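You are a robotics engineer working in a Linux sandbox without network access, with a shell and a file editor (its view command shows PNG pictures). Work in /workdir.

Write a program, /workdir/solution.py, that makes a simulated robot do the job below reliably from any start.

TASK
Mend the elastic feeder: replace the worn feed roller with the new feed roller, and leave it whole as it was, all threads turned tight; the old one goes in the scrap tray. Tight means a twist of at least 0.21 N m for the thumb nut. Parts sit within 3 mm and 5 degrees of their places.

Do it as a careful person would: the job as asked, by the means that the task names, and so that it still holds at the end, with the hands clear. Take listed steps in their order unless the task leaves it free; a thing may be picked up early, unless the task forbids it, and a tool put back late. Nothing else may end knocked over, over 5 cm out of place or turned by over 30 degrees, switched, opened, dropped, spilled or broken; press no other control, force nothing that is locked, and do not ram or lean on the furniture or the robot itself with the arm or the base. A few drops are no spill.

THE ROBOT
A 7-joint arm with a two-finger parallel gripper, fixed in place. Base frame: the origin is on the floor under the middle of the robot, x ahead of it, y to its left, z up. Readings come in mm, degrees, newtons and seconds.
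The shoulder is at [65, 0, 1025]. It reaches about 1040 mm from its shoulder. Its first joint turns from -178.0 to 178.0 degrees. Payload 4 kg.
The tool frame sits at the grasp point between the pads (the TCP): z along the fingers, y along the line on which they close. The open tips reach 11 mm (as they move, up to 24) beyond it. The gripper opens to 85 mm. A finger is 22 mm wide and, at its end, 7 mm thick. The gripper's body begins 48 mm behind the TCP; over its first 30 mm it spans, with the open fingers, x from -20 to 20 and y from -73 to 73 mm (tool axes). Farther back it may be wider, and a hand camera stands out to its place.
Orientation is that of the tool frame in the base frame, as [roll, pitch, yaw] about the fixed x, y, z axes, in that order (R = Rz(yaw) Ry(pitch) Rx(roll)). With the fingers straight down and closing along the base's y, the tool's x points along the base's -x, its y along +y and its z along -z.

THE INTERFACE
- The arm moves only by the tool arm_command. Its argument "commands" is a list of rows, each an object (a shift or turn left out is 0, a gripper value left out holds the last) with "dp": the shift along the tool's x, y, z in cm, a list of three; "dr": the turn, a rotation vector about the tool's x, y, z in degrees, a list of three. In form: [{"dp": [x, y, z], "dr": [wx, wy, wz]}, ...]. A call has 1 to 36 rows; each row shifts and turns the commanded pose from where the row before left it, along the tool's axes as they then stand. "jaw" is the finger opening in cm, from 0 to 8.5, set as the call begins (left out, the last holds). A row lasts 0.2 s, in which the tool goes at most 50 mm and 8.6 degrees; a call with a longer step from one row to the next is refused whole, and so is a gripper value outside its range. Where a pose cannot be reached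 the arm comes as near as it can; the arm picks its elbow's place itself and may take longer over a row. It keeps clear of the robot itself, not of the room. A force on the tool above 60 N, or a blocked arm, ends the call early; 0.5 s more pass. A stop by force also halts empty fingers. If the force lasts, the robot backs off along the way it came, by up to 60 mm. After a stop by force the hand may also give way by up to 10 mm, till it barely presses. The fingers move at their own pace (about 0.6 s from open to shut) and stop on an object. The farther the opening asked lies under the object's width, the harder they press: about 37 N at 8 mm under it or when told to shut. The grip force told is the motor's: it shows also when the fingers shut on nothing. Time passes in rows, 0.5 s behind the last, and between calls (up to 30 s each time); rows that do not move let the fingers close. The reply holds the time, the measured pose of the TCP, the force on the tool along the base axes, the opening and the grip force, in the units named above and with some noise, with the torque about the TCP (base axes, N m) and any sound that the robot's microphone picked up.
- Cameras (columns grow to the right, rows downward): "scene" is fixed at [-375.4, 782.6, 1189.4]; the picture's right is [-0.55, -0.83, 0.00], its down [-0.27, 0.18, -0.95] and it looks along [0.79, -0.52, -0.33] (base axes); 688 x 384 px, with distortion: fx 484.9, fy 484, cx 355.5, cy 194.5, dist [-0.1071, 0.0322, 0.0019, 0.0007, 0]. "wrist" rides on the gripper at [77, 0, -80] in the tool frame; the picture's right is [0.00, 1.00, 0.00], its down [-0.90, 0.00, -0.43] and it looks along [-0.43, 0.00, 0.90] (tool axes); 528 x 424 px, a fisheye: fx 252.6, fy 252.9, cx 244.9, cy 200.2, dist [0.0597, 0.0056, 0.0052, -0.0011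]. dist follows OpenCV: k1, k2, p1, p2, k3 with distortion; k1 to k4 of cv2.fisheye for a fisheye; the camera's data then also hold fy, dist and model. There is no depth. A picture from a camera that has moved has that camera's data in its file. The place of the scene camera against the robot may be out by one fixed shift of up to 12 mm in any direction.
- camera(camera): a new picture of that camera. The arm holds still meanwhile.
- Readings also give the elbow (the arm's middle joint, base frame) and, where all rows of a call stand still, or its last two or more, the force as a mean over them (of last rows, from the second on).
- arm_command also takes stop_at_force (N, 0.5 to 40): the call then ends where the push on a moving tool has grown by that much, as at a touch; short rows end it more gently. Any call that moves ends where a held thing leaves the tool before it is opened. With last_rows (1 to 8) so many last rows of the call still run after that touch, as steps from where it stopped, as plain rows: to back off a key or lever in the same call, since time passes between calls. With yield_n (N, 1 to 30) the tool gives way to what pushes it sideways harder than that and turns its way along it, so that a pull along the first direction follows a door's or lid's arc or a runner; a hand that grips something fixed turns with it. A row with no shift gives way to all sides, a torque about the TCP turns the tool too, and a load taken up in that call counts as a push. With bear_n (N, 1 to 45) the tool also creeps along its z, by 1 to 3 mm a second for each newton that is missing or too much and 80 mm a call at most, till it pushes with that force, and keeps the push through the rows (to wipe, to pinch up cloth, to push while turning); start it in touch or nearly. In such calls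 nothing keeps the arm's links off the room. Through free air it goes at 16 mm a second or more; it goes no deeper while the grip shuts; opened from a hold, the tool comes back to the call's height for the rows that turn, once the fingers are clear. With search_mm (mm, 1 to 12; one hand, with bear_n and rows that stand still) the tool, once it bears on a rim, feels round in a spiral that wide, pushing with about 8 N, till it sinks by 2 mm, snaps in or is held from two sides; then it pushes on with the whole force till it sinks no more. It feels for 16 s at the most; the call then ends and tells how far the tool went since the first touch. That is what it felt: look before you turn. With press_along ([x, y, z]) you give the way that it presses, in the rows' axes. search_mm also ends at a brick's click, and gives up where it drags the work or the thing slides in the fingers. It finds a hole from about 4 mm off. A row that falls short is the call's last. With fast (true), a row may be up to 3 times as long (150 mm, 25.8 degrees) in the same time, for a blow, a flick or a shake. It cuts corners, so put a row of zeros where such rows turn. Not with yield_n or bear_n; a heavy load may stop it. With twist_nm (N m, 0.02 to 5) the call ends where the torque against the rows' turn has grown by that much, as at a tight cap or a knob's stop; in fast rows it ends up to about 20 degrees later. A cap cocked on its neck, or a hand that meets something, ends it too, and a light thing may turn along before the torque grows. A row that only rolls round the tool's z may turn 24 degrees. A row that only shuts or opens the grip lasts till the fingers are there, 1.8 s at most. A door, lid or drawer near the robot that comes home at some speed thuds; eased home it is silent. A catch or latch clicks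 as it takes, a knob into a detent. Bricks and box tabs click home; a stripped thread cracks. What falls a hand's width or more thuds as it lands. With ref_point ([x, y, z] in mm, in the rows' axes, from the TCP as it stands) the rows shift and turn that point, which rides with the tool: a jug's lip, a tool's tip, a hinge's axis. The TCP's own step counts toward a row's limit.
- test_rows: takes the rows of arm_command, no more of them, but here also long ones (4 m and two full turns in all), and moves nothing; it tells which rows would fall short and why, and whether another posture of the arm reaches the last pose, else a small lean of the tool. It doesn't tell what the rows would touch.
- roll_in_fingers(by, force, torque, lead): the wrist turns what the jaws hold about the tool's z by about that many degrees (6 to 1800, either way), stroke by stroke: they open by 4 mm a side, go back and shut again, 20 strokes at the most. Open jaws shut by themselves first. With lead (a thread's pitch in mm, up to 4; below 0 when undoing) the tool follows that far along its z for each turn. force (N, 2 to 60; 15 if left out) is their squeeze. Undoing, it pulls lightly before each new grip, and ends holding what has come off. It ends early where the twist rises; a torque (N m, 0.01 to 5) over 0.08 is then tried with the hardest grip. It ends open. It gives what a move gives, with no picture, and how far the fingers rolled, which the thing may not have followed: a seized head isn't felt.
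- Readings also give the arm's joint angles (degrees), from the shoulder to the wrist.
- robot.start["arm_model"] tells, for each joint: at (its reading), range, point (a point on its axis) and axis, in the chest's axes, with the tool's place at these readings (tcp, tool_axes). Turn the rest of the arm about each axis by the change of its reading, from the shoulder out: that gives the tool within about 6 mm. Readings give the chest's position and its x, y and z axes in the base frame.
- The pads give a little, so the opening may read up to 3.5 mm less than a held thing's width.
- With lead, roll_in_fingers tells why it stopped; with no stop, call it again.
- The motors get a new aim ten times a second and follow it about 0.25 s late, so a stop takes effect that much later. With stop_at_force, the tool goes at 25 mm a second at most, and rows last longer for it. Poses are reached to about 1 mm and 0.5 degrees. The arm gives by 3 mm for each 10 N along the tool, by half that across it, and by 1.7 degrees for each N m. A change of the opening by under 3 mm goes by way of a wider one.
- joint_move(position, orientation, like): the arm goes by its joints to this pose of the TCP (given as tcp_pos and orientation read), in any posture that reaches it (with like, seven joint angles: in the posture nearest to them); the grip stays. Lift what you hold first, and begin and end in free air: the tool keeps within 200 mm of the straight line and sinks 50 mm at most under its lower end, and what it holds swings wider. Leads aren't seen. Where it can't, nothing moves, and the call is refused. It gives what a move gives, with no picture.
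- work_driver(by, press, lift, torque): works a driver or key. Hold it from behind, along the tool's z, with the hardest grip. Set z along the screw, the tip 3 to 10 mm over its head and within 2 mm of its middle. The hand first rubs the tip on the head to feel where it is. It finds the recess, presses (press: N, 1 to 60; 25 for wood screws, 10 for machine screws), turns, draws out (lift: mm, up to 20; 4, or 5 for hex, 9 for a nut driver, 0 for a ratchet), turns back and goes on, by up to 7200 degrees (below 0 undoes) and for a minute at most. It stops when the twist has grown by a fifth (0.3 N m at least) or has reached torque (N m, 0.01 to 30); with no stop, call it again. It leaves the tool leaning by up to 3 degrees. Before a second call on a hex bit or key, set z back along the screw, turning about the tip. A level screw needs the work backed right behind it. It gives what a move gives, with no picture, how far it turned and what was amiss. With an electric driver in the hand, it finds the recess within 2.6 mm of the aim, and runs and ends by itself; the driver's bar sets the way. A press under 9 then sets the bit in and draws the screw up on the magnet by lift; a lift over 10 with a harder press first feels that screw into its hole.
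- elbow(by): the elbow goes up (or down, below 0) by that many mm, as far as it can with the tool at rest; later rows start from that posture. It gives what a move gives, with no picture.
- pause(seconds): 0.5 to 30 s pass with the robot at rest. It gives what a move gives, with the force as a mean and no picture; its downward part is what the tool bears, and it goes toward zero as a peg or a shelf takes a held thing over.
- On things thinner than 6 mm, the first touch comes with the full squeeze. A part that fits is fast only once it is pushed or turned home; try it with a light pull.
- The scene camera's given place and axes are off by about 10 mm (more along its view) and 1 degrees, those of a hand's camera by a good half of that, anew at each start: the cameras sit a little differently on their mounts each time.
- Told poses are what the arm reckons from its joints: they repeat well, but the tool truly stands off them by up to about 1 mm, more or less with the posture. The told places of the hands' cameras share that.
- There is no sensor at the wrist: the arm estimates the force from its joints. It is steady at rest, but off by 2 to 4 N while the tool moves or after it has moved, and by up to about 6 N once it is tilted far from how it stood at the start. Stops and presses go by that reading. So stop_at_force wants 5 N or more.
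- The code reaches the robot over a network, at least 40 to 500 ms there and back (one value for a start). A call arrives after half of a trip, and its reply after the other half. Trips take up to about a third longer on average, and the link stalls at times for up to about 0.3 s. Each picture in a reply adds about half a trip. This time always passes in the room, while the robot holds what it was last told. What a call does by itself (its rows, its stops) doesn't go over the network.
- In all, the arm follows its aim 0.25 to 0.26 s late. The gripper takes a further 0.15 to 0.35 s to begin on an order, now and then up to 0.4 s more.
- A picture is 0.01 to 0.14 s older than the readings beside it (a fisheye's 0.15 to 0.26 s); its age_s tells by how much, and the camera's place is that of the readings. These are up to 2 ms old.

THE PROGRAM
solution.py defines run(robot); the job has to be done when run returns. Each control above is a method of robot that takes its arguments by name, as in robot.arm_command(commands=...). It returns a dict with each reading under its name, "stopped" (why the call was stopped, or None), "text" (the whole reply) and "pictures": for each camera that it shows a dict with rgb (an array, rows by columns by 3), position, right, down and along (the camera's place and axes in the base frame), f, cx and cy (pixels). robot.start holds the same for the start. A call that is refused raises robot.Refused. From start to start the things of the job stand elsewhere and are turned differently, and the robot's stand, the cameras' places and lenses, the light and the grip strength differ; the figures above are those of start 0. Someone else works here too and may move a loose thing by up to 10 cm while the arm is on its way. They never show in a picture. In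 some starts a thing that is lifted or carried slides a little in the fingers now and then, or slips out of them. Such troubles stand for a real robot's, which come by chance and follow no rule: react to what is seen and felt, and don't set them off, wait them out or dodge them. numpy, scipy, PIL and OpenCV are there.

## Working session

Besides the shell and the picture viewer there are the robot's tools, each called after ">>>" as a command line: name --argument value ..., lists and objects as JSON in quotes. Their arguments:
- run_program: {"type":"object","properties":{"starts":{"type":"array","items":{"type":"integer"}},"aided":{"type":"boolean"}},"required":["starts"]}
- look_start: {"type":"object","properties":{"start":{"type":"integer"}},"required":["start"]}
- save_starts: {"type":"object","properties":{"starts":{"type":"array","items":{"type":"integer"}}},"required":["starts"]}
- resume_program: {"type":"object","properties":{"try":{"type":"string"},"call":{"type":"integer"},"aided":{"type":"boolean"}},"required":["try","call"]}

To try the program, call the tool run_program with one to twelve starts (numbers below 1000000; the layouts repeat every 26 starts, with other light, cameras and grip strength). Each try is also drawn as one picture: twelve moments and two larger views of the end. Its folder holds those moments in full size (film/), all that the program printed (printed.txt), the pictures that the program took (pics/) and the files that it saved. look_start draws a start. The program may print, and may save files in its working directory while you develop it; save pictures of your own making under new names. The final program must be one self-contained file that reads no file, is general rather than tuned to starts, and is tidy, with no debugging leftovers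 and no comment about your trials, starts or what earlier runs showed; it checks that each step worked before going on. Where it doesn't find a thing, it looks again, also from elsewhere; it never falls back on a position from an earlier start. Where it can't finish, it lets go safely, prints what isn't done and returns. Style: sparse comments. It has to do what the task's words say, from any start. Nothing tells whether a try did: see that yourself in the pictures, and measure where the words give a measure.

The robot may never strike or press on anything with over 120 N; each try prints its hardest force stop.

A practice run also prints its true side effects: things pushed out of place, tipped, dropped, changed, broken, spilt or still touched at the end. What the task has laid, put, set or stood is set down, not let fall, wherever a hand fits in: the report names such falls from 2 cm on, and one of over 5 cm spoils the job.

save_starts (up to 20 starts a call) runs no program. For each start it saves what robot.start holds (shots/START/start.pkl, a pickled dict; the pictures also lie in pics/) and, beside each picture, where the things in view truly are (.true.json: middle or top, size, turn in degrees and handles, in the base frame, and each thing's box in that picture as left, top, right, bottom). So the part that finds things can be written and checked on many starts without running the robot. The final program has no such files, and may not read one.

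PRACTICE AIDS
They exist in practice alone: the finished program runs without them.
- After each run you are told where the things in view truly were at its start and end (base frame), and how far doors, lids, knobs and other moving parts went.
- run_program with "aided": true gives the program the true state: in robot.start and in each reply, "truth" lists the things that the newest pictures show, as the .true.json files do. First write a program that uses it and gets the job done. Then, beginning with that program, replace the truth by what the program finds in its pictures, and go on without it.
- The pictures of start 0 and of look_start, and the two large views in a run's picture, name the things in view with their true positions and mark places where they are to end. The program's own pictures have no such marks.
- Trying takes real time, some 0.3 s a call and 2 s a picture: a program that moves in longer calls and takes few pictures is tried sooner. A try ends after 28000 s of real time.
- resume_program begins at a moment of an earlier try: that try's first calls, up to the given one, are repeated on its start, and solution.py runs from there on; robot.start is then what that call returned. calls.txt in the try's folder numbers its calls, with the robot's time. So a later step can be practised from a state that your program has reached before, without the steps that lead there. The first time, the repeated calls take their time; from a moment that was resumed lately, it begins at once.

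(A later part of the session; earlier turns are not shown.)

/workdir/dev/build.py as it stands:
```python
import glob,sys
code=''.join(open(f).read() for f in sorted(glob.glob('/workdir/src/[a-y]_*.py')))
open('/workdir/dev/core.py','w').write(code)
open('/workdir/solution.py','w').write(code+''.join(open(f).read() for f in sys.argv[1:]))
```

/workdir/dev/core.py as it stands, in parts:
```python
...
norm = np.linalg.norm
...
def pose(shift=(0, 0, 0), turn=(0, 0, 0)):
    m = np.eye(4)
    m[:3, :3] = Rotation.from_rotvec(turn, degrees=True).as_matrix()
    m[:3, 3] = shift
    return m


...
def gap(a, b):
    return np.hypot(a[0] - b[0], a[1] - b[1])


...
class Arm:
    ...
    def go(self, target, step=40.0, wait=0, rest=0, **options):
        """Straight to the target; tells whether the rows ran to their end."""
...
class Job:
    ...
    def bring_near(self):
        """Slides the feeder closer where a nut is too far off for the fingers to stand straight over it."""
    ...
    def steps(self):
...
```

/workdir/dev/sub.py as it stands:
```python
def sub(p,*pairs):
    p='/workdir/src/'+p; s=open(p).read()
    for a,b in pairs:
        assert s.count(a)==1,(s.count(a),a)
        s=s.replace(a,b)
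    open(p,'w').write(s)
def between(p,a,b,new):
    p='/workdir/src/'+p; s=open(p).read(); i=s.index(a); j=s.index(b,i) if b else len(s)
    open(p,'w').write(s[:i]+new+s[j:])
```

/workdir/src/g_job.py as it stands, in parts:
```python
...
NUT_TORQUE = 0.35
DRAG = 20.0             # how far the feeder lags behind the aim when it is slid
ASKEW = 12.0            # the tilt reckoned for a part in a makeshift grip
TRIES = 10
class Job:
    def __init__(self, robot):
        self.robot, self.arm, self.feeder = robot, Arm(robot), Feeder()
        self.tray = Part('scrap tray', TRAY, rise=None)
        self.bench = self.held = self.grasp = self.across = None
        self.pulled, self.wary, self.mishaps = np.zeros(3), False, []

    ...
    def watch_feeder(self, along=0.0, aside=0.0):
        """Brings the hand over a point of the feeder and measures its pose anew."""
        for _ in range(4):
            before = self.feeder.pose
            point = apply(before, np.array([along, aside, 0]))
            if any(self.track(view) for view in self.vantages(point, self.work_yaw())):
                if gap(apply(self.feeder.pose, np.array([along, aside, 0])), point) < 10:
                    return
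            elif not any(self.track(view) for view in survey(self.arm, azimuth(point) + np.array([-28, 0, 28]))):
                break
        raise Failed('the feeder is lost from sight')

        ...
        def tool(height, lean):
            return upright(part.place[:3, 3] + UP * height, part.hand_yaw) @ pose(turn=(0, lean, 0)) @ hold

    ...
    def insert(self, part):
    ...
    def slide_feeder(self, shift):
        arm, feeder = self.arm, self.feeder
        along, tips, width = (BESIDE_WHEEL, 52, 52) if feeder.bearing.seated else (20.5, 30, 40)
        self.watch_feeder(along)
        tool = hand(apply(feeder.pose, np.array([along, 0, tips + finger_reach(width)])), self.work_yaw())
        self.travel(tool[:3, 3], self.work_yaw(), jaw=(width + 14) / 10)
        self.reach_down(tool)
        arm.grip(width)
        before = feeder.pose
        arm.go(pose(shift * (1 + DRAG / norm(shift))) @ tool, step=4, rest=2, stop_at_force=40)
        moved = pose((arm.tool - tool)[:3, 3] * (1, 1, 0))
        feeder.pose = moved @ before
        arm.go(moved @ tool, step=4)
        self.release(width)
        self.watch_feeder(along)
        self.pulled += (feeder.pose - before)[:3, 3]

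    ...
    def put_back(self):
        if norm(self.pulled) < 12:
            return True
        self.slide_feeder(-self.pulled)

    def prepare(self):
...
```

```bash
cd /workdir; sed -n '145,260p;348,452p' runs/065_start5028/dbg.txt | cut -c1-210
```

```text
===== take off the top plate real 798
107 398 vantages/travel/move n=8 jaw=6.6 [379.8, 512.7, 845.0] [-179.8, 0.0, 71.7] F [0.2, -1.1, -0.6] w 66.0 j7 -16   
108 pic vantages/look/look
     # track True q0.68 [380.8 513.  703.4] -108.4 true [382.0, 512.0, 754.0] err [-1.2  1.  -0.1] yaw -108.0/-108.4 tilt 0 
     # recognise top plate q0.65 [380.9 512.9 777.1] true [382.0, 512.0, 781.0] err [-1.1  0.9  0.1] yaw -108.0/-108.3 tilt 0 
109 400 pick/travel/move n=3 jaw=6.6 [380.4, 513.4, 844.7] [-179.9, 0.0, 71.8] F [0.1, -1.4, -0.9] w 66.0 j7 -16   
110 403 pick/reach_down n=10 sf=10 [380.0, 512.4, 797.8] [-179.8, 0.1, 71.7] F [1.6, -0.6, -0.7] w 66.0 j7 -18   
111 405 pick/grip/jaws n=1 jaw=4.3 [380.1, 512.5, 798.3] [-179.9, 0.0, 71.8] F [1.6, -2.1, -0.5] w 52.0 j7 -18   
112 408 pick/rise n=9 sf=14 [380.6, 513.4, 843.7] [-179.9, 0.0, 71.8] F [1.6, -1.2, -3.8] w 52.0 j7 -16   
     # spot [480.9 318.1 703.4] 132 cost 237 
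113 412 park/travel/move n=10 [480.8, 317.8, 842.4] [180.0, -0.2, 131.4] F [0.6, -0.9, -0.4] w 42.8 j7 50 stopped in row 10: the held thing left the tool; the commanded pose is now the measured one  
!!!!! top plate: it slipped from the fingers; trying again
114 414 recover/release/open_round n=5 jaw=6.6 [480.8, 317.9, 842.5] [180.0, -0.2, 131.4] F [0.8, -0.6, 0.1] w 66.0 j7 50   
115 415 recover/release/rise n=1 [480.7, 317.8, 846.2] [179.9, -0.2, 131.4] F [-0.4, -1.9, 0.8] w 66.0 j7 50   
116 417 vantages/travel/move n=3 jaw=6.6 [480.6, 317.7, 845.9] [180.0, -0.2, 131.4] F [-0.3, -1.7, 0.6] w 66.0 j7 50   
117 pic vantages/look/look
118 419 vantages/travel/move n=4 jaw=6.6 [480.5, 318.0, 926.5] [179.9, -0.2, 131.4] F [1.5, -0.3, -1.0] w 66.0 j7 54   
119 pic vantages/look/look
120 422 vantages/travel/move n=3 [542.1, 370.4, 925.6] [-179.8, -0.3, 131.3] F [-0.7, -1.4, 0.8] w 66.0 j7 64   
121 423 vantages/travel/move n=3 jaw=6.6 [542.1, 370.3, 886.0] [180.0, -0.2, 131.4] F [0.2, -1.7, -1.1] w 66.0 j7 62   
122 pic vantages/look/look
123 427 vantages/travel/move n=7 jaw=6.6 [409.8, 275.0, 885.4] [180.0, -0.2, 131.4] F [0.8, -2.5, 0.4] w 66.0 j7 43   
124 pic vantages/look/look
     # ranked 0.45 ['[469. 351. 712.] 5 q0.64', '[441. 401. 716.] 4 q0.41']
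     # find_near True top plate rise None tilt 5 true [470.0, 350.0, 716.0] err - yaw -61.0/-60.6 tilt 6 (15s)
125 434 pick/travel/move n=3 [469.2, 351.1, 885.9] [180.0, -0.1, 119.4] F [0.0, -3.1, 0.4] w 66.0 j7 39   
126 435 pick/travel/move n=3 jaw=6.6 [469.3, 351.5, 846.1] [179.9, -0.2, 119.5] F [-0.9, 0.7, -0.6] w 66.0 j7 37   
127 441 pick/reach_down n=23 sf=10 [469.2, 351.8, 732.8] [180.0, -0.2, 119.5] F [0.8, -0.3, -0.8] w 66.0 j7 33   
128 443 pick/grip/jaws n=1 jaw=0.0 [469.3, 351.6, 733.4] [179.9, -0.2, 119.5] F [0.4, 0.0, -0.8] w 52.4 j7 33   
129 446 pick/rise n=11 [469.1, 350.7, 883.6] [179.9, -0.2, 119.4] F [1.6, -1.0, -2.3] w 52.4 j7 39   
     # spot [480.9 318.1 703.4] 132 cost 237 
130 449 park/travel/move n=4 [481.3, 318.5, 883.9] [-179.8, -0.1, 131.3] F [-0.7, -0.8, -2.0] w 52.4 j7 52   
131 pic park/look/look
132 456 park/set_down n=28 sf=9 [480.9, 318.4, 743.7] [179.9, -0.1, 131.7] F [0.6, -2.3, -2.2] w 52.4 j7 46   
133 459 park/set_down/lower n=9 sf=5 [480.8, 318.8, 725.6] [179.7, 0.3, 131.9] F [-0.3, -2.5, -0.3] w 52.0 j7 45 stopped in row 9: the force on the tool changed by as much as was asked; the commanded pose now l
     # lower left 0.3 
134 462 park/release/open_round n=5 jaw=6.6 [481.3, 318.3, 726.0] [180.0, 0.0, 131.6] F [0.3, -2.0, 1.2] w 66.4 j7 46   
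135 463 park/release/rise n=3 [480.8, 318.3, 846.1] [179.9, 0.1, 131.6] F [-0.1, -3.0, 0.6] w 66.4 j7 50   
136 465 vantages/travel/move n=3 jaw=6.6 [481.0, 319.9, 845.6] [179.9, 0.1, 131.6] F [0.0, -2.2, 0.4] w 66.4 j7 50   
137 pic vantages/look/look
138 468 vantages/travel/move n=4 jaw=6.6 [480.5, 319.4, 925.8] [179.9, 0.1, 131.6] F [-0.6, -1.1, -0.9] w 66.4 j7 54   
139 pic vantages/look/look
140 470 vantages/travel/move n=3 [540.6, 373.1, 925.5] [-179.8, 0.0, 131.6] F [-0.6, -2.6, -1.1] w 66.4 j7 64   
141 472 vantages/travel/move n=3 jaw=6.6 [541.6, 373.0, 885.7] [180.0, 0.1, 131.6] F [-1.3, -0.4, 0.1] w 66.4 j7 62   
142 pic vantages/look/look
143 475 vantages/travel/move n=7 jaw=6.6 [410.5, 275.8, 885.6] [179.9, 0.1, 131.6] F [-0.3, -1.4, -0.4] w 66.4 j7 43   
144 pic vantages/look/look
     # ranked 0.45 ['[483. 318. 704.] 0 q0.68', '[445. 361. 704.] 1 q0.37']
     # find_near True top plate rise None tilt 0 true [483.0, 317.0, 708.0] err [-0.1  1.1 -0.6] yaw -49.0/-48.8 tilt 0 (17s)
===== take off the gear real 880
145 484 vantages/travel/move n=8 [388.2, 531.9, 886.0] [-179.9, 0.1, 71.6] F [1.2, -1.0, -0.4] w 66.4 j7 -12   
146 487 vantages/travel/move n=3 jaw=5.4 [387.8, 533.0, 846.1] [-179.9, 0.0, 71.6] F [-0.2, -1.9, 1.3] w 54.4 j7 -13   
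147 pic vantages/look/look
     # track True q0.74 [381.  513.4 703.4] -108.2 true [382.0, 512.0, 754.0] err [-1.   1.4 -0.1] yaw -108.0/-108.2 tilt 0 
     # recognise gear q0.62 [387.4 532.8 762.2] true [389.0, 532.0, 768.0] err [-1.6  0.8  0.2] yaw -108.0/-107.9 tilt 0 
148 489 pick/travel/move n=3 jaw=5.4 [387.9, 532.9, 845.9] [-179.9, 0.1, 71.6] F [0.0, -2.1, 0.6] w 54.4 j7 -13   
149 492 pick/reach_down n=12 sf=10 [387.8, 533.3, 786.0] [-179.9, 0.1, 71.6] F [-0.3, -0.8, 0.0] w 54.4 j7 -15   
150 495 pick/grip/jaws n=1 jaw=3.1 [387.9, 533.3, 786.4] [-179.9, 0.0, 71.6] F [0.4, -1.0, -0.1] w 39.2 j7 -15   
151 498 pick/rise n=12 sf=14 [387.4, 533.0, 846.2] [-179.9, 0.0, 71.6] F [0.8, -2.1, 0.2] w 39.2 j7 -13   
     # spot [620.9 233.1 703.4] 72 cost 369 
     # spot [550.9 318.1 703.4] 42 cost 402 
152 502 park/travel/move n=9 [550.7, 318.3, 845.8] [179.8, -0.1, 41.7] F [-1.3, -2.2, 0.9] w 39.2 j7 -22   
153 pic park/look/look
     # see_grasp gear q-401.83 off [-1.6 -0.1  0.7] rot [ 0.  -0.   0.2] true [551.0, 316.0, 827.0] err [-1.5  1.3 -0.2] yaw -138.0/41.9 tilt 0 
154 508 park/set_down n=22 sf=9 [552.4, 319.6, 737.6] [179.8, 0.0, 41.8] F [0.9, -1.0, 0.3] w 39.2 j7 -25   
155 510 park/set_down/lower n=6 sf=5 [552.5, 320.1, 728.6] [179.8, 0.0, 41.8] F [0.1, -3.1, -0.1] w 39.2 j7 -25 stopped in row 6: the force on the tool changed by as much as was asked; the commanded pose now li
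     # lower left 0.2 
156 512 park/release/open_round n=5 jaw=5.4 [552.6, 320.1, 728.6] [179.8, 0.0, 41.8] F [0.6, -2.9, -0.6] w 54.4 j7 -25   
157 515 park/release/rise n=3 [552.2, 319.8, 844.7] [179.8, 0.0, 41.8] F [0.2, -1.4, 0.2] w 54.4 j7 -21   
158 517 vantages/travel/move n=3 jaw=5.4 [552.0, 320.0, 845.8] [179.8, -0.1, 41.8] F [-0.4, -1.3, 0.1] w 54.4 j7 -21   
159 pic vantages/look/look
     # recognise gear q0.82 [551.6 319.8 703.4] true [553.0, 318.0, 710.0] err [-1.4  1.8 -0.6] yaw -138.0/41.8 tilt 0 
===== take off the gear real 916
160 521 vantages/travel/move n=9 jaw=5.4 [374.9, 495.0, 845.3] [-179.9, 0.0, 64.3] F [-0.9, -1.5, -0.8] w 54.4 j7 -24   
161 pic vantages/look/look
     # track True q0.70 [380.6 513.3 703.4] -108.1 true [382.0, 512.0, 754.0] err [-1.4  1.3 -0.1] yaw -108.0/-108.1 tilt 0 
     # recognise gear q0.62 [374.1 493.7 761.9] true [376.0, 493.0, 768.0] err [-1.9  0.7 -0.1] yaw -101.0/-100.5 tilt 0 
162 523 pick/travel/move n=3 jaw=5.4 [375.1, 494.9, 845.5] [-179.9, 0.0, 64.2] F [-1.5, -1.8, -0.8] w 54.4 j7 -24   
163 525 pick/travel/move n=3 jaw=5.4 [373.8, 494.1, 846.3] [-179.9, -0.1, 64.2] F [-1.8, -0.8, -0.5] w 54.4 j7 -24   
164 528 pick/reach_down n=12 sf=10 [374.2, 493.4, 785.4] [-179.9, 0.0, 64.3] F [0.9, 0.0, -0.7] w 54.4 j7 -26   
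165 531 pick/grip/jaws n=1 jaw=3.1 [374.3, 493.5, 785.9] [-179.9, 0.0, 64.2] F [0.7, -0.1, -1.0] w 40.0 j7 -26   
166 534 pick/rise n=12 sf=14 [373.9, 494.2, 846.5] [-179.9, -0.1, 64.2] F [-1.3, -1.5, 0.4] w 40.0 j7 -24   
     # spot [620.9 233.1 703.4] 72 cost 369 
     # spot [480.9 228.1 703.4] 27 cost 526 
167 538 park/travel/move n=10 [480.8, 228.1, 845.5] [-180.0, -0.2, 26.7] F [1.7, -1.6, -0.6] w 40.0 j7 -40   
168 pic park/look/look
     # see_grasp gear q-525.74 off [-0.5 -0.1  0.1] rot [0.  0.  0.7] true [481.0, 227.0, 828.0] err [-0.7  1.  -0.9] yaw -139.0/27.4 tilt 0 
169 544 park/set_down n=22 sf=9 [480.7, 228.3, 738.0] [-180.0, -0.2, 26.7] F [0.0, -1.0, -1.5] w 40.0 j7 -46   
170 546 park/set_down/lower n=6 sf=5 [480.6, 228.4, 728.0] [-180.0, -0.1, 26.7] F [1.0, 2.0, -0.6] w 40.0 j7 -47 stopped in row 6: the force on the tool changed by as much as was asked; the commanded pose now l
     # lower left 0.2 
171 549 park/release/open_round n=5 jaw=5.4 [480.8, 228.3, 728.0] [-180.0, -0.2, 26.7] F [1.0, 2.2, -0.7] w 54.0 j7 -47   
172 551 park/release/rise n=3 [480.9, 228.1, 846.2] [-180.0, -0.3, 26.7] F [0.2, -2.0, -1.4] w 54.0 j7 -39   
173 552 vantages/travel/move n=3 jaw=5.4 [479.1, 238.0, 845.3] [-180.0, -0.1, 27.5] F [0.9, -1.8, -0.2] w 54.0 j7 -39   
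174 pic vantages/look/look
     # recognise gear q0.82 [480.9 228.7 703.4] true [482.0, 227.0, 710.0] err [-1.1  1.7 -0.6] yaw -139.0/27.0 tilt 0 
===== take off the bearing plate real 950
175 556 vantages/travel/move n=10 jaw=6.6 [379.4, 513.0, 845.3] [179.8, -0.2, 71.8] F [2.2, -1.2, 0.7] w 66.0 j7 -16   
176 pic vantages/look/look
     # track True q0.70 [380.8 513.6 703.4] -108.2 true [382.0, 512.0, 754.0] err [-1.2  1.6 -0.1] yaw -108.0/-108.2 tilt 0 
     # recognise bearing plate q0.68 [380.9 513.6 754.5] true [382.0, 512.0, 758.0] err [-1.1  1.6  0.5] yaw -108.0/-108.2 tilt 0 
177 559 pick/travel/move n=3 jaw=6.6 [380.1, 513.3, 845.3] [179.8, -0.2, 71.8] F [2.4, -1.8, 0.3] w 66.0 j7 -15   
178 563 pick/reach_down n=15 sf=10 [379.8, 513.2, 774.5] [179.8, -0.1, 71.8] F [2.4, -0.3, -1.1] w 66.0 j7 -18   
179 564 pick/grip/jaws n=1 jaw=4.3 [380.3, 513.2, 775.0] [179.7, -0.2, 71.7] F [3.2, -0.9, -0.8] w 52.0 j7 -18   
180 568 pick/rise n=14 sf=14 [380.2, 513.3, 844.2] [179.8, -0.2, 71.8] F [1.7, -0.2, -3.4] w 52.0 j7 -16   
     # spot [620.9 233.1 703.4] 72 cost 369 
181 572 park/travel/move n=12 [620.8, 233.1, 843.6] [179.7, -0.2, 71.8] F [0.4, -1.3, -1.2] w 52.0 j7 19   
182 pic park/look/look
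     # see_grasp bearing plate q-369.21 off [ 0.5 -0.2 -1.1] rot [-0.   0.   0.1] true [621.0, 232.0, 827.0] err [-0.1  1.6 -0.1] yaw -109.0/71.9 tilt 1 
183 578 park/set_down n=22 sf=9 [620.7, 233.2, 733.3] [179.7, -0.2, 71.8] F [0.1, -0.6, -2.0] w 52.0 j7 16   
184 581 park/set_down/lower n=6 sf=5 [621.2, 233.7, 725.2] [179.8, -0.2, 71.8] F [-0.5, -0.6, -0.6] w 52.0 j7 16 stopped in row 6: the force on the tool changed by as much as was asked; the commanded pose now l
     # lower left 1.1 
185 583 park/release/open_round n=5 jaw=6.6 [620.4, 233.2, 725.1] [179.8, -0.2, 71.8] F [-0.3, -0.6, 0.4] w 66.4 j7 16   
186 585 park/release/rise n=3 [620.4, 232.8, 845.5] [179.9, -0.2, 71.8] F [-0.1, -1.6, -0.1] w 66.4 j7 20   
187 586 vantages/travel/move n=3 jaw=6.6 [621.0, 234.8, 845.3] [179.9, -0.1, 71.8] F [0.6, -2.3, -0.5] w 66.4 j7 20   
188 pic vantages/look/look
     # recognise bearing plate q0.75 [621.1 233.2 703.6] true [621.0, 232.0, 708.0] err [ 0.1  1.2 -0.4] yaw -109.0/71.7 tilt 0 
===== fit the gear real 1113
249 730 vantages/travel/move n=10 jaw=5.4 [480.9, 238.5, 845.6] [179.9, -0.2, 26.9] F [0.4, 0.4, -0.2] w 54.4 j7 -36   
250 pic vantages/look/look
     # recognise gear q0.83 [480.8 228.1 703.4] true [482.0, 227.0, 710.0] err [-1.2  1.1 -0.6] yaw -139.0/27.0 tilt 0 
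251 733 pick/travel/move n=3 jaw=5.4 [480.4, 228.2, 845.3] [179.9, -0.2, 26.9] F [1.9, 0.8, -0.7] w 54.4 j7 -35   
252 739 pick/reach_down n=24 sf=10 [480.9, 228.6, 735.6] [179.7, -0.1, 26.9] F [0.2, -1.5, 1.3] w 54.4 j7 -42 stopped in row 24: the force on the tool changed by as much as was asked; the commanded pose now lie
!!!!! gear: something is in the way of the hand; trying again
253 741 recover/release/open_round n=5 jaw=6.84 [481.0, 228.7, 736.0] [179.8, -0.2, 26.9] F [0.5, -1.5, -1.7] w 68.4 j7 -42   
254 743 recover/release/rise n=3 [480.5, 227.9, 845.5] [179.8, -0.3, 26.9] F [1.1, -0.9, -1.4] w 68.4 j7 -35   
255 744 vantages/travel/move n=3 jaw=5.4 [481.0, 238.0, 844.8] [179.8, -0.2, 26.9] F [-0.9, -0.3, -1.4] w 54.4 j7 -35   
256 pic vantages/look/look
257 747 vantages/travel/move n=4 jaw=5.4 [480.5, 238.2, 924.9] [179.8, -0.2, 26.9] F [1.5, -2.0, -0.2] w 54.4 j7 -31   
258 pic vantages/look/look
259 749 vantages/travel/move n=2 [533.3, 203.0, 924.9] [180.0, -0.1, 26.9] F [-0.1, 0.0, -1.1] w 54.4 j7 -23   
260 751 vantages/travel/move n=3 jaw=5.4 [533.1, 203.5, 885.2] [179.8, -0.2, 26.9] F [1.2, -2.1, 0.4] w 54.4 j7 -25   
261 pic vantages/look/look
262 754 vantages/travel/move n=6 jaw=5.4 [437.2, 312.6, 884.8] [179.8, -0.2, 26.9] F [-1.0, -0.6, 0.9] w 54.4 j7 -42   
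263 pic vantages/look/look
     # ranked 0.45 ['[470. 201. 704.] 1 q0.76', '[339. 253. 704.] 6 q0.48']
     # find_near True gear rise None tilt 0 true [470.0, 200.0, 710.0] err [-0.2  1.  -0.6] yaw -140.0/-4.9 tilt 0 (13s)
     # passable NO 
264 759 pick/travel/move n=4 [436.3, 312.6, 1027.8] [179.8, -0.3, 26.9] F [0.2, -2.1, -0.7] w 54.4 j7 -36   
265 760 pick/travel/move n=1 [438.2, 312.3, 1028.1] [-179.7, -0.1, 26.9] F [0.1, -2.2, 0.0] w 54.4 j7 -35   
266 762 pick/travel/move n=3 [469.7, 201.1, 1027.7] [-179.7, -0.1, 10.0] F [1.3, -0.2, -0.5] w 54.4 j7 -37   
     # passable NO 
267 767 pick/travel/move n=7 jaw=5.4 sf=15 [470.6, 202.4, 942.3] [179.4, -0.4, 9.8] F [0.8, -2.4, -0.9] w 54.4 j7 -42 stopped in row 3: the force on the tool changed by as much as was asked; the commanded pose 
!!!!! gear: the arm met something; trying again
268 770 recover/release/open_round n=5 jaw=6.84 [470.3, 201.0, 942.8] [-179.8, -0.1, 9.9] F [0.9, -1.0, -0.6] w 68.4 j7 -41   
     # passable NO 
269 772 vantages/travel/move n=3 [470.2, 200.5, 1027.9] [-179.8, -0.2, 9.9] F [0.0, -2.0, -0.1] w 68.4 j7 -37   
270 773 vantages/travel/move n=2 [480.0, 241.1, 1027.6] [-179.9, 0.0, 9.9] F [-0.9, -2.6, 0.2] w 68.4 j7 -41   
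271 775 vantages/travel/move n=7 jaw=5.4 [480.2, 241.4, 844.8] [-179.8, 0.0, 9.9] F [1.8, -2.2, -1.6] w 54.4 j7 -50   
272 pic vantages/look/look
273 778 vantages/travel/move n=4 jaw=5.4 [480.2, 241.9, 925.8] [-179.8, -0.1, 9.9] F [0.1, -0.6, 1.2] w 54.4 j7 -45   
274 pic vantages/look/look
     # passable NO 
275 780 vantages/travel/move n=3 [479.6, 240.8, 1028.2] [-179.8, -0.2, 9.9] F [-0.5, -2.3, 0.7] w 54.4 j7 -40   
276 782 vantages/travel/move n=5 [597.1, 107.1, 1027.1] [-179.6, 0.1, 9.9] F [-0.2, -1.3, -0.1] w 54.4 j7 -20   
277 784 vantages/travel/move n=1 [596.2, 108.0, 1028.5] [-179.8, -0.1, 10.4] F [-0.2, -1.9, 0.0] w 54.4 j7 -20   
278 786 vantages/travel/move n=6 jaw=5.4 [596.7, 107.3, 885.1] [179.6, -0.1, 10.4] F [1.9, -2.3, -0.3] w 54.4 j7 -26   
279 pic vantages/look/look
     # passable NO 
280 788 vantages/travel/move n=4 [596.5, 108.1, 1029.1] [179.6, -0.2, 10.4] F [1.0, -0.3, -0.9] w 54.4 j7 -20   
281 790 vantages/travel/move n=6 [451.7, 294.9, 1027.5] [179.7, 0.0, 10.3] F [-1.8, -1.7, 0.9] w 54.4 j7 -48   
282 792 vantages/travel/move n=1 [453.8, 294.1, 1028.5] [179.9, 0.1, 10.3] F [-2.0, -2.4, 0.4] w 54.4 j7 -47   
283 794 vantages/travel/move n=6 jaw=5.4 [453.9, 294.0, 886.1] [179.9, 0.1, 10.3] F [0.9, -0.7, -0.8] w 54.4 j7 -54   
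284 pic vantages/look/look
     # ranked 0.45 ['[470. 201. 704.] 2 q0.78', '[343. 260. 713.] 4 q0.50']
     # find_near True gear rise None tilt 0 true [470.0, 200.0, 710.0] err [-0.4  0.7 -0.6] yaw -140.0/164.1 tilt 0 (24s)
     # passable NO 
285 799 pick/travel/move n=4 [453.4, 293.9, 1028.7] [180.0, 0.0, 10.3] F [0.9, -1.4, -0.3] w 54.4 j7 -47   
     # passable NO 
286 804 pick/travel/move n=5 jaw=5.4 sf=15 [477.6, 204.3, 1028.4] [-179.9, -0.1, 28.9] F [0.7, -2.2, -0.8] w 54.4 j7 -20   
287 806 pick/move n=5 [477.6, 203.9, 1028.6] [-179.9, 22.0, 29.2] F [-1.4, -1.1, -0.8] w 54.4 j7 -18   
288 815 pick/reach_down n=36 sf=10 [478.7, 205.7, 849.7] [-179.8, 22.0, 29.2] F [-0.4, -3.0, -0.3] w 54.4 j7 -22   
289 820 pick/reach_down n=24 sf=10 [479.2, 205.7, 729.7] [-179.8, 22.0, 29.2] F [0.3, -1.6, 2.2] w 54.4 j7 -24   
290 823 pick/grip/jaws n=1 jaw=3.1 [479.2, 205.6, 730.0] [-179.8, 22.0, 29.2] F [0.3, -1.4, 1.9] w 40.0 j7 -24   
291 828 pick n=20 [479.8, 205.3, 1028.2] [-179.9, 21.9, 29.2] F [0.0, -1.5, -1.8] w 40.0 j7 -18   
     # spot [620.9 233.1 703.4] 72 cost 369 
     # spot [480.9 423.1 703.4] 72 cost 208 
     # passable NO 
292 831 park/travel/move n=8 [483.5, 423.6, 1027.6] [-179.9, -0.1, 72.0] F [0.5, -0.8, -0.4] w 40.0 j7 8   
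293 832 park/travel/move n=1 [481.0, 423.1, 1029.1] [-179.8, -0.2, 72.0] F [-0.3, -1.3, -0.2] w 40.0 j7 7   
294 834 park/travel/move n=6 [479.9, 423.3, 886.5] [-179.8, -0.1, 72.0] F [3.0, 0.6, -0.7] w 40.0 j7 0   
295 pic park/look/look
296 836 park/set_down/move n=1 [483.6, 431.3, 885.5] [179.8, 0.2, 71.9] F [1.3, -0.8, -1.0] w 40.0 j7 1   
297 843 park/set_down n=29 sf=9 [483.1, 431.0, 744.3] [179.6, 21.9, 71.5] F [0.4, -2.8, -0.3] w 40.0 j7 9   
298 846 park/set_down/lower n=8 sf=5 [483.6, 431.2, 729.6] [-180.0, 22.2, 71.6] F [-0.8, -0.3, -0.6] w 40.0 j7 10 stopped in row 8: the force on the tool changed by as much as was asked; the commanded pose now 
     # lower left -0.4 (3s)
299 848 park/release/open_round n=5 jaw=5.4 [483.6, 431.2, 729.6] [-180.0, 22.2, 71.6] F [-0.7, 0.0, -1.0] w 54.0 j7 10   
300 850 park/release/rise n=3 [484.1, 431.7, 845.7] [179.9, 22.0, 71.6] F [-1.2, -1.8, 0.0] w 54.0 j7 14   
301 852 vantages/travel/move n=5 jaw=5.4 [480.8, 423.2, 845.7] [179.8, 0.1, 71.4] F [-0.2, -1.9, -0.7] w 54.0 j7 -2   
302 pic vantages/look/look
303 855 vantages/travel/move n=4 jaw=5.4 [480.4, 423.4, 925.6] [179.9, 0.1, 71.4] F [-0.4, 1.0, -1.2] w 54.0 j7 2   
304 pic vantages/look/look
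305 857 vantages/travel/move n=2 [540.3, 404.1, 925.1] [-179.9, 0.1, 71.5] F [1.0, -1.3, 0.7] w 54.0 j7 10   
306 859 vantages/travel/move n=1 [541.5, 402.5, 926.4] [179.8, 0.1, 71.4] F [0.7, -0.5, 0.0] w 54.0 j7 10   
307 860 vantages/travel/move n=3 jaw=5.4 [542.0, 402.0, 885.7] [179.8, 0.2, 71.4] F [1.3, -1.6, -0.3] w 54.0 j7 8   
308 862 vantages/travel/move n=3 jaw=5.4 [540.8, 403.7, 886.0] [-179.7, -0.1, 71.9] F [1.9, -2.6, -1.0] w 54.0 j7 9   
309 pic vantages/look/look
310 865 vantages/travel/move n=6 jaw=5.4 [390.1, 452.7, 886.3] [-179.9, -0.2, 71.9] F [0.2, 0.2, 2.2] w 54.0 j7 -12   
311 pic vantages/look/look
     # ranked 0.45 ['[480. 421. 704.] 1 q0.75', '[387. 293. 702.] 5 q0.21']
     # find_near True gear rise None tilt 0 true [481.0, 420.0, 710.0] err [-0.9  1.  -0.6] yaw -98.0/7.2 tilt 0 (20s)
312 870 pick/travel/move n=3 [479.8, 421.0, 886.2] [-179.7, -0.1, 67.5] F [-1.4, -1.5, -0.1] w 54.0 j7 -4   
313 872 pick/travel/move n=3 jaw=5.4 [479.7, 421.1, 845.9] [-179.9, -0.2, 67.5] F [-1.4, -1.5, -1.1] w 54.0 j7 -6   
314 877 pick/reach_down n=24 sf=10 [479.4, 422.3, 728.1] [-179.9, -0.2, 67.5] F [1.3, -0.9, 2.2] w 54.0 j7 -9   
315 879 pick/grip/jaws n=1 jaw=3.1 [479.6, 422.1, 728.4] [-179.9, -0.2, 67.5] F [0.9, -1.1, 2.0] w 40.0 j7 -9   
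316 882 pick/rise n=8 [479.7, 420.7, 846.9] [-179.9, -0.2, 67.5] F [1.5, -0.2, -2.3] w 40.0 j7 -6   
317 884 vantages/travel/move n=6 [373.9, 493.9, 845.8] [-179.8, -0.2, 72.0] F [2.4, -2.1, -1.1] w 39.6 j7 -15   
318 pic vantages/look/look
     # see_grasp gear q0.75 off [-0.7 -0.1 -0.7] rot [-0.  -0.   7.1] true [374.0, 492.0, 828.0] err [-0.5  1.3  0.2] yaw -86.0/79.1 tilt 0 
     # track True q0.66 [380.9 513.9 703.4] -108.2 true [382.0, 512.0, 754.0] err [-1.1  1.9 -0.1] yaw -109.0/-108.2 tilt 0 
319 886 insert/move n=3 [374.1, 495.2, 840.1] [-179.9, -0.2, 72.1] F [1.9, -0.1, -1.3] w 39.6 j7 -15   
320 893 insert/lower n=24 sf=5 [374.5, 494.7, 786.3] [-179.9, -0.2, 72.5] F [0.6, -1.1, -0.2] w 39.6 j7 -16 stopped in row 24: the force on the tool changed by as much as was asked; the commanded pose now lies 
     # lower left 1.3 (11s)
321 895 insert/release/open_round n=5 jaw=5.4 [374.5, 494.7, 786.3] [-179.9, -0.2, 72.5] F [0.5, -1.0, -1.2] w 54.4 j7 -16   
322 896 insert/release/rise n=2 [374.2, 494.6, 845.6] [-179.9, -0.3, 72.5] F [0.2, -1.6, -1.4] w 54.4 j7 -14   
323 898 vantages/travel/move n=3 jaw=5.4 [374.3, 494.5, 845.6] [-179.9, -0.1, 64.5] F [0.8, -2.1, 0.5] w 54.4 j7 -21   
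324 pic vantages/look/look
     # track True q0.69 [380.6 513.2 703.4] -108.3 true [382.0, 512.0, 754.0] err [-1.4  1.2 -0.1] yaw -109.0/-108.3 tilt 0 
     # recognise gear q0.63 [373.8 493.8 761.9] true [375.0, 493.0, 768.0] err [-1.2  0.8 -0.1] yaw -85.0/-99.3 tilt 0 
     # find_near True gear rise 0.0 tilt 0 true [375.0, 493.0, 768.0] err [-0.8  0.8 -0.6] yaw -85.0/-100.8 tilt 0 
===== fit the gear real 1282
325 902 vantages/travel/move n=9 jaw=5.4 [551.9, 320.8, 845.3] [-179.9, -0.4, 42.2] F [1.4, -1.2, 0.6] w 54.4 j7 -18   
```

```bash
cd /workdir; python - <<'E'
import sys; sys.path.insert(0,'dev')
from sub import *
sub('g_job.py',
("""DRAG = 20.0             # how far the feeder lags behind the aim when it is slid
""","""DRAG = 20.0             # the most that the tool lags behind its aim when it slides the feeder
"""),
("self.pulled, self.wary, self.mishaps = np.zeros(3), False, []","self.pulled, self.lag, self.wary, self.mishaps = np.zeros(3), DRAG, False, []"),
("""        arm.go(pose(shift * (1 + DRAG / norm(shift))) @ tool, step=4, rest=2, stop_at_force=40)
        moved = pose((arm.tool - tool)[:3, 3] * (1, 1, 0))
        feeder.pose = moved @ before
""","""        aim = pose(shift * (1 + self.lag / norm(shift))) @ tool
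        arm.go(aim, step=4, rest=2, stop_at_force=40)
        moved = pose((arm.tool - tool)[:3, 3] * (1, 1, 0))
        feeder.pose, self.lag = moved @ before, min(gap(aim[:3, 3], arm.tool[:3, 3]) + 3, DRAG)
"""),
("""        if norm(self.pulled) < 12:
            return True
        self.slide_feeder(-self.pulled)
""","""        for _ in range(4):
            if norm(self.pulled) > 2:
                self.slide_feeder(-self.pulled)
        return norm(self.pulled) < 12
"""))
E
sed -n '508,524p' runs/065_start5147/dbg.txt | cut -c1-200; sed -n '530,540p' runs/065_start5147/dbg.txt | cut -c1-200; sed -n '34,50p' runs/065_start5147/dbg.txt | grep '#' | cut -c1-200; grep -l slide_feeder runs/0[3-6]*/dbg.txt | tr '\n' ' '; cat dev/x_prep.py
```

```text
364 pic vantages/look/look
     # see_grasp hand wheel q0.28 off [-0.   0.  -0.4] rot [ 0. -0.  0.] true [516.0, 442.0, 831.0] err [-0.4  0.2 -0.2] yaw -119.0/61.1 tilt 1 
     # track True q0.72 [505.7 424.9 704.1] -118.6 true [506.0, 425.0, 754.0] err [-0.3 -0.1  0.6] yaw -119.0/-118.6 tilt 0 
365 1059 insert/move n=3 [515.7, 442.5, 839.1] [-179.8, 0.0, 61.1] F [0.8, 0.3, -0.9] w 43.9 j7 1   
366 1063 insert/lower n=14 sf=5 [515.6, 442.9, 808.9] [-179.8, 0.0, 61.1] F [1.2, -1.1, 0.3] w 43.9 j7 0 stopped in row 14: the force on the tool changed by as much as was asked; the commanded pose no
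     # lower left 0.1 (4s)
367 1065 insert/release/open_round n=5 jaw=5.8 [515.6, 442.9, 809.0] [-179.8, 0.0, 61.1] F [1.2, -0.7, -0.4] w 57.5 j7 0   
368 1066 insert/release/rise n=1 [515.6, 442.6, 845.9] [-179.8, 0.0, 61.1] F [-2.1, 0.1, -0.8] w 57.5 j7 1   
369 1067 vantages/travel/move n=3 jaw=5.8 [515.6, 442.6, 846.0] [-179.8, 0.0, 61.1] F [-1.9, 0.5, -0.3] w 57.5 j7 1   
370 pic vantages/look/look
     # track True q0.70 [506.  425.  704.1] -118.7 true [506.0, 425.0, 754.0] err [ 0.  -0.   0.6] yaw -119.0/-118.7 tilt 0 
     # recognise hand wheel q0.61 [516.2 443.  785.2] true [516.0, 443.0, 794.0] err [0.2 0.  0.2] yaw -119.0/-118.7 tilt 0 
===== put the feeder back in its place real 1819
371 1069 vantages/travel/move n=4 [490.6, 397.2, 846.3] [-179.8, 0.0, 61.1] F [-0.1, 1.0, -1.3] w 57.5 j7 -1   
372 pic vantages/look/look
     # track True q0.71 [505.8 425.1 704.1] -118.7 true [506.0, 425.0, 754.0] err [-0.2  0.1  0.6] yaw -119.0/-118.7 tilt 0 
373 1072 slide_feeder/travel/move n=3 jaw=6.6 [490.7, 397.3, 846.2] [-179.8, 0.0, 61.1] F [-0.4, 0.9, -1.4] w 65.5 j7 -1   
379 1088 slide_feeder/release/rise n=2 [532.6, 483.7, 846.0] [-179.9, -0.1, 61.1] F [-0.8, -0.3, -0.3] w 66.7 j7 4   
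380 1089 vantages/travel/move n=3 [533.1, 484.0, 845.7] [180.0, 0.0, 61.1] F [-0.7, -0.7, 0.2] w 66.7 j7 4   
381 pic vantages/look/look
     # track True q0.74 [540.6 497.9 704.1] -119.0 true [541.0, 498.0, 754.0] err [-0.4 -0.1  0.6] yaw -119.0/-119.0 tilt 0 (3s)
382 1094 vantages/travel/move n=3 [525.3, 469.8, 845.5] [180.0, -0.1, 61.1] F [0.3, 0.8, -0.7] w 66.7 j7 3   
383 pic vantages/look/look
     # track True q0.74 [540.7 497.9 704.1] -119.0 true [541.0, 498.0, 754.0] err [-0.3 -0.1  0.6] yaw -119.0/-119.0 tilt 0 
384 1097 withdraw n=3 jaw=8.5 [525.8, 469.1, 963.4] [180.0, 0.0, 61.1] F [1.0, -0.3, 0.3] w 85.1 j7 7   
!!!!! The feeder is mended.
     # ranked 0.25 ['[483.  97. 704.] 0 q0.97', '[880. 113. 704.] 0 q0.16']
     # track True q0.71 [542.1 505.3 704.1] -119.2 true [542.0, 505.0, 754.0] err [0.1 0.3 0.6] yaw -119.0/-119.2 tilt 0 
     # track True q0.70 [505.9 425.2 704.1] -118.8 true [506.0, 425.0, 754.0] err [-0.1  0.2  0.6] yaw -119.0/-118.8 tilt 0 (3s)
runs/035_start78/dbg.txt runs/064_start5147/dbg.txt runs/064_start5148/dbg.txt runs/064_start5149/dbg.txt runs/065_start5147/dbg.txt def EDIT(job, steps):
    def check():
        for p in (job.tray, job.feeder.new): job.locate(p)
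        job.bring_near(); job.locate(job.feeder.wheel)
    return steps[:1] + [('check', check)]
```

```bash
cd /workdir; cat > dev/x_slide.py <<'E'
def EDIT(job, steps):
    return steps[:1] + [('near', lambda: (job.bring_near(), job.bring_near()))] + steps[-1:]
E
python dev/build.py dev/harness.py dev/x_slide.py
```

```text
(no output)
```

>>> run_program --starts '[5147,5148,5149,78]' --aided true

```text
start 5147: the program ran to its end; ended at 191 s after 87 calls; force stops 0; side effects: none; picture: runs/066_start5147/film.png
truly, at the start (base frame, mm): elastic feeder base middle [542.0, 505.0, 754.0], turned -119.0 degrees; feed roller middle [484.0, 98.0, 719.0], turned -49.0 degrees; pinch roller middle [532.0, 488.0, 735.0], turned -119.0 degrees; bearing plate middle [542.0, 505.0, 758.0], turned -119.0 degrees; gear middle [552.0, 523.0, 768.0], turned -119.0 degrees; gear middle [532.0, 488.0, 768.0], turned -112.0 degrees; top plate middle [542.0, 505.0, 781.0], turned -119.0 degrees; hand wheel middle [552.0, 523.0, 794.0], turned -119.0 degrees; thumb nut middle [580.0, 573.0, 792.0], turned -119.0 degrees; thumb nut middle [504.0, 437.0, 792.0], turned -119.0 degrees; worn feed roller middle [552.0, 523.0, 735.0], turned -119.0 degrees; scrap top [580.0, 260.0, 708.0], turned 96.0 degrees; scrap tray middle [580.0, 260.0, 720.0], turned 96.0 degrees
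truly, at the end (base frame, mm): elastic feeder base middle [543.0, 506.0, 754.0], turned -120.0 degrees; feed roller middle [484.0, 98.0, 719.0], turned -49.0 degrees; pinch roller middle [533.0, 489.0, 735.0], turned -119.0 degrees; bearing plate middle [543.0, 506.0, 758.0], turned -119.0 degrees; gear middle [553.0, 524.0, 768.0], turned -117.0 degrees; gear middle [533.0, 488.0, 768.0], turned -112.0 degrees; top plate middle [543.0, 506.0, 781.0], turned -120.0 degrees; hand wheel middle [553.0, 524.0, 794.0], turned -118.0 degrees; thumb nut middle [581.0, 574.0, 792.0], turned -119.0 degrees; thumb nut middle [504.0, 438.0, 792.0], turned -119.0 degrees; worn feed roller middle [553.0, 524.0, 735.0], turned -119.0 degrees; scrap top [580.0, 260.0, 708.0], turned 96.0 degrees; scrap tray middle [580.0, 260.0, 720.0], turned 96.0 degrees; iron plug middle [570.0, 740.0, 725.0], turned 90.0 degrees; poly mailer middle [898.0, 480.0, 734.0], its own corners [[1022.0, 274.0, 733.0], [1040.0, 673.0, 735.0], [773.0, 687.0, 733.0], [755.0, 287.0, 733.0]], 100% lying open; banded mailer bundle middle [900.0, 480.0, 718.0], turned 86.0 degrees
The feeder is mended.

start 5148: the program ran to its end; ended at 164 s after 82 calls; force stops 0; side effects: none; picture: runs/066_start5148/film.png
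truly, at the start (base frame, mm): elastic feeder base middle [415.0, 565.0, 754.0], turned -89.0 degrees; feed roller middle [518.0, 360.0, 719.0], turned -8.0 degrees; pinch roller middle [415.0, 545.0, 735.0], turned -89.0 degrees; bearing plate middle [415.0, 565.0, 758.0], turned -89.0 degrees; gear middle [414.0, 586.0, 768.0], turned -89.0 degrees; gear middle [415.0, 545.0, 768.0], turned -81.0 degrees; top plate middle [415.0, 565.0, 781.0], turned -89.0 degrees; hand wheel middle [414.0, 586.0, 794.0], turned -89.0 degrees; thumb nut middle [413.0, 643.0, 792.0], turned -89.0 degrees; thumb nut middle [417.0, 487.0, 792.0], turned -89.0 degrees; worn feed roller middle [414.0, 586.0, 735.0], turned -89.0 degrees; scrap top [408.0, 202.0, 708.0], turned -136.0 degrees; scrap tray middle [408.0, 202.0, 720.0], turned -136.0 degrees; leaflet middle [471.0, -194.0, 837.0], turned -88.0 degrees
truly, at the end (base frame, mm): elastic feeder base middle [416.0, 565.0, 754.0], turned -91.0 degrees; feed roller middle [518.0, 360.0, 719.0], turned -8.0 degrees; pinch roller middle [415.0, 544.0, 735.0], turned -92.0 degrees; bearing plate middle [416.0, 565.0, 758.0], turned -91.0 degrees; gear middle [416.0, 585.0, 768.0], turned -91.0 degrees; gear middle [415.0, 544.0, 768.0], turned -85.0 degrees; top plate middle [416.0, 565.0, 781.0], turned -91.0 degrees; hand wheel middle [416.0, 585.0, 794.0], turned -91.0 degrees; thumb nut middle [417.0, 643.0, 792.0], turned -91.0 degrees; thumb nut middle [414.0, 487.0, 792.0], turned -91.0 degrees; worn feed roller middle [416.0, 585.0, 735.0], turned -92.0 degrees; scrap top [408.0, 202.0, 708.0], turned -136.0 degrees; iron plug middle [420.0, 740.0, 725.0], turned 90.0 degrees; poly mailer middle [748.0, 480.0,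 734.0], its own corners [[872.0, 274.0, 733.0], [890.0, 673.0, 735.0], [623.0, 687.0, 733.0], [605.0, 287.0, 733.0]], 100% lying open; scrap tray middle [408.0, 202.0, 720.0], turned -136.0 degrees; banded mailer bundle middle [750.0, 480.0, 718.0], turned 86.0 degrees
The feeder is mended.

start 5149: the program ran to its end; ended at 177 s after 86 calls; force stops 0; side effects: none; picture: runs/066_start5149/film.png
truly, at the start (base frame, mm): elastic feeder base middle [486.0, -494.0, 754.0], turned 167.0 degrees; feed roller middle [78.0, -538.0, 719.0], turned -39.0 degrees; pinch roller middle [466.0, -490.0, 735.0], turned 167.0 degrees; bearing plate middle [486.0, -494.0, 758.0], turned 167.0 degrees; top plate middle [486.0, -494.0, 781.0], turned 167.0 degrees; hand wheel middle [506.0, -499.0, 794.0], turned 167.0 degrees; thumb nut middle [562.0, -512.0, 792.0], turned 167.0 degrees; thumb nut middle [410.0, -476.0, 792.0], turned 167.0 degrees; worn feed roller middle [506.0, -499.0, 735.0], turned 167.0 degrees; scrap top [282.0, -581.0, 708.0], turned 5.0 degrees; leaflet middle [-188.0, -520.0, 837.0], turned -177.0 degrees; scrap tray middle [282.0, -581.0, 720.0], turned 5.0 degrees
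truly, at the end (base frame, mm): elastic feeder base middle [483.0, -494.0, 754.0], turned 166.0 degrees; feed roller middle [78.0, -538.0, 719.0], turned -39.0 degrees; pinch roller middle [463.0, -489.0, 735.0], turned 166.0 degrees; bearing plate middle [483.0, -494.0, 758.0], turned 166.0 degrees; top plate middle [483.0, -494.0, 781.0], turned 166.0 degrees; hand wheel middle [502.0, -499.0, 794.0], turned 166.0 degrees; thumb nut middle [558.0, -514.0, 792.0], turned 166.0 degrees; thumb nut middle [407.0, -475.0, 792.0], turned 166.0 degrees; worn feed roller middle [502.0, -499.0, 735.0], turned 165.0 degrees; scrap top [282.0, -581.0, 708.0], turned 5.0 degrees; scrap tray middle [282.0, -581.0, 720.0], turned 5.0 degrees; iron plug middle [790.0, -520.0, 725.0], turned 0.0 degrees; poly mailer middle [530.0, -848.0, 734.0], its own corners [[323.0, -972.0, 733.0], [723.0, -991.0, 735.0], [737.0, -724.0, 733.0], [337.0, -705.0, 733.0]], 100% lying open; banded mailer bundle middle [530.0, -850.0, 718.0], turned -4.0 degrees
The feeder is mended.

start 78: the program ran to its end; ended at 188 s after 71 calls; force stops 0; side effects: none; picture: runs/066_start78/film.png
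truly, at the start (base frame, mm): elastic feeder base middle [415.0, 565.0, 754.0], turned -89.0 degrees; feed roller middle [518.0, 360.0, 719.0], turned -8.0 degrees; pinch roller middle [415.0, 545.0, 735.0], turned -89.0 degrees; bearing plate middle [415.0, 565.0, 758.0], turned -89.0 degrees; top plate middle [415.0, 565.0, 781.0], turned -89.0 degrees; hand wheel middle [414.0, 586.0, 794.0], turned -89.0 degrees; thumb nut middle [413.0, 643.0, 792.0], turned -89.0 degrees; thumb nut middle [417.0, 487.0, 792.0], turned -89.0 degrees; worn feed roller middle [414.0, 586.0, 735.0], turned -89.0 degrees; scrap top [408.0, 202.0, 708.0], turned -136.0 degrees; scrap tray middle [408.0, 202.0, 720.0], turned -136.0 degrees
truly, at the end (base frame, mm): elastic feeder base middle [415.0, 564.0, 754.0], turned -91.0 degrees; feed roller middle [518.0, 360.0, 719.0], turned -8.0 degrees; pinch roller middle [415.0, 543.0, 735.0], turned -91.0 degrees; bearing plate middle [415.0, 564.0, 758.0], turned -91.0 degrees; top plate middle [415.0, 564.0, 781.0], turned -91.0 degrees; hand wheel middle [415.0, 584.0, 794.0], turned -91.0 degrees; thumb nut middle [416.0, 642.0, 792.0], turned -90.0 degrees; thumb nut middle [414.0, 486.0, 792.0], turned -90.0 degrees; worn feed roller middle [415.0, 584.0, 735.0], turned -91.0 degrees; scrap top [408.0, 202.0, 708.0], turned -136.0 degrees; iron plug middle [420.0, 740.0, 725.0], turned 90.0 degrees; poly mailer middle [748.0, 480.0, 734.0], its own corners [[872.0, 274.0, 733.0], [890.0, 673.0, 735.0], [623.0, 687.0, 733.0], [605.0, 287.0, 733.0]], 100% lying open; scrap tray middle [408.0, 202.0, 720.0], turned -136.0 degrees; banded mailer bundle middle [750.0, 480.0, 718.0], turned 86.0 degrees
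The feeder is mended.
```

```bash
cd /workdir; for r in runs/066*; do echo $r; grep -E "(put_back|bring_near)/slide_feeder n=.*sf=40|# track" $r/dbg.txt | cut -c1-135 | awk '/track/{t=$4" "$5" "$6" "$7" "$8" "$9} /sf=40/{print "   before",t; print}END{print "   end",t}'; done
```

```text
runs/066_start5147
   before q0.72 [541.9 505.4 704. ] -119.3
 32 84 bring_near/slide_feeder n=28 sf=40 [488.0, 395.9, 778.5] [-179.8, -1.7, 60.9] F [7.7, 18.5, -3.1] w 52.0 j7 -3   
   before q0.71 [506.1 428.9 704. ] -118.9
 44 110 put_back/slide_feeder n=28 sf=40 [530.8, 477.8, 771.3] [179.6, 2.1, 61.0] F [-6.8, -17.8, 0.3] w 52.0 j7 3   
   before q0.70 [538.3 491.7 704. ] -119.0
 58 135 put_back/slide_feeder n=10 sf=40 [530.6, 481.2, 774.1] [179.6, 1.4, 60.8] F [-6.6, -21.0, 2.5] w 52.0 j7 3   
   before q0.71 [542.2 501.9 704. ] -119.1
 69 156 put_back/slide_feeder n=7 sf=40 [528.0, 477.1, 775.8] [179.5, 1.8, 60.7] F [-4.4, -23.4, 5.7] w 52.0 j7 2   
   before q0.74 [542.2 502.3 704. ] -119.1
 80 176 put_back/slide_feeder n=8 sf=40 [528.0, 480.5, 774.8] [179.3, 1.8, 60.4] F [-2.0, -22.6, 5.4] w 52.0 j7 2   
   end q0.70 [542.2 506.1 704. ] -119.5
runs/066_start5148
   before q0.66 [414.7 565.2 704. ] -88.7
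 31 79 bring_near/slide_feeder n=17 sf=40 [390.3, 492.7, 778.8] [179.5, -1.4, 90.3] F [8.9, 15.5, -2.0] w 52.4 j7 24   
   before q0.67 [391. 527. 704.] -90.8 true
 42 97 put_back/slide_feeder n=17 sf=40 [416.8, 537.3, 772.8] [-179.4, 1.5, 89.3] F [-8.3, -12.7, 3.3] w 52.0 j7 25   
   before q0.68 [416.5 560.8 704. ] -90.6
 53 117 put_back/slide_feeder n=7 sf=40 [415.9, 529.3, 775.6] [179.7, 1.6, 89.0] F [2.7, -23.0, 7.0] w 52.0 j7 24   
   before q0.66 [416.7 561. 704. ] -90.7
 65 135 put_back/slide_feeder n=8 sf=40 [416.2, 534.1, 775.2] [179.6, 1.6, 89.0] F [3.9, -22.9, 4.9] w 52.0 j7 24   
   before q0.65 [416.5 562.3 704. ] -90.8
 76 156 put_back/slide_feeder n=8 sf=40 [415.1, 534.8, 775.5] [179.5, 1.7, 88.9] F [7.9, -18.6, 4.8] w 52.0 j7 24   
   end q0.66 [415.7 565. 704. ] -91.0
runs/066_start5149
   before q0.70 [ 485.1 -494.6 704.1] 166.7
 32 78 bring_near/slide_feeder n=15 sf=40 [422.6, -479.1, 779.2] [179.7, -1.7, -13.0] F [22.7, -5.2, -3.3] w 51.9 j7 32   
   before q0.71 [ 457.4 -487.2 704.1] 167.0
 43 99 put_back/slide_feeder n=14 sf=40 [458.1, -490.4, 771.9] [-179.6, 2.1, -13.6] F [-19.1, 7.5, 0.8] w 51.9 j7 30   
   before q0.71 [ 475.1 -494.2 704.1] 166.3
 57 122 put_back/slide_feeder n=9 sf=40 [453.9, -489.0, 774.5] [179.9, 2.0, -14.1] F [-20.4, 5.4, 3.0] w 51.9 j7 29   
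   before q0.72 [ 477. -494.7 704.1] 166.2
 68 143 put_back/slide_feeder n=9 sf=40 [457.5, -489.1, 774.2] [179.8, 1.8, -14.2] F [-20.9, 0.9, 2.0] w 51.9 j7 29   
   before q0.70 [ 481.1 -494.8 704.1] 165.8
 80 166 put_back/slide_feeder n=8 sf=40 [456.0, -487.9, 776.8] [179.6, 1.5, -14.5] F [-20.1, -0.1, 3.9] w 51.9 j7 28   
   end q0.70 [ 482.3 -495. 704.1] 165.6
runs/066_start78
   before q0.68 [415.4 565.8 705.1] -88.8 true
 31 102 bring_near/slide_feeder n=17 sf=40 [391.0, 494.1, 780.4] [179.5, -1.4, 90.2] F [10.0, 16.7, -1.8] w 52.4 j7 8   
   before q0.68 [391.3 528.9 705.1] -90.8 true
 42 127 put_back/slide_feeder n=17 sf=40 [415.0, 538.0, 773.8] [-179.5, 1.3, 89.6] F [-12.3, -19.1, 4.3] w 52.0 j7 14   
   before q0.67 [415.1 560.8 705.1] -90.6 true
 54 151 put_back/slide_feeder n=7 sf=40 [415.3, 535.0, 776.6] [-179.8, 1.9, 89.5] F [-4.5, -21.9, 4.8] w 52.0 j7 13   
   before q0.66 [415.7 562.2 705.1] -90.7 true
 65 175 put_back/slide_feeder n=7 sf=40 [415.5, 535.4, 776.3] [-179.8, 1.6, 89.4] F [-4.8, -23.4, 5.9] w 52.0 j7 13   
   end q0.66 [415.8 564.1 705.1] -90.6 true
```

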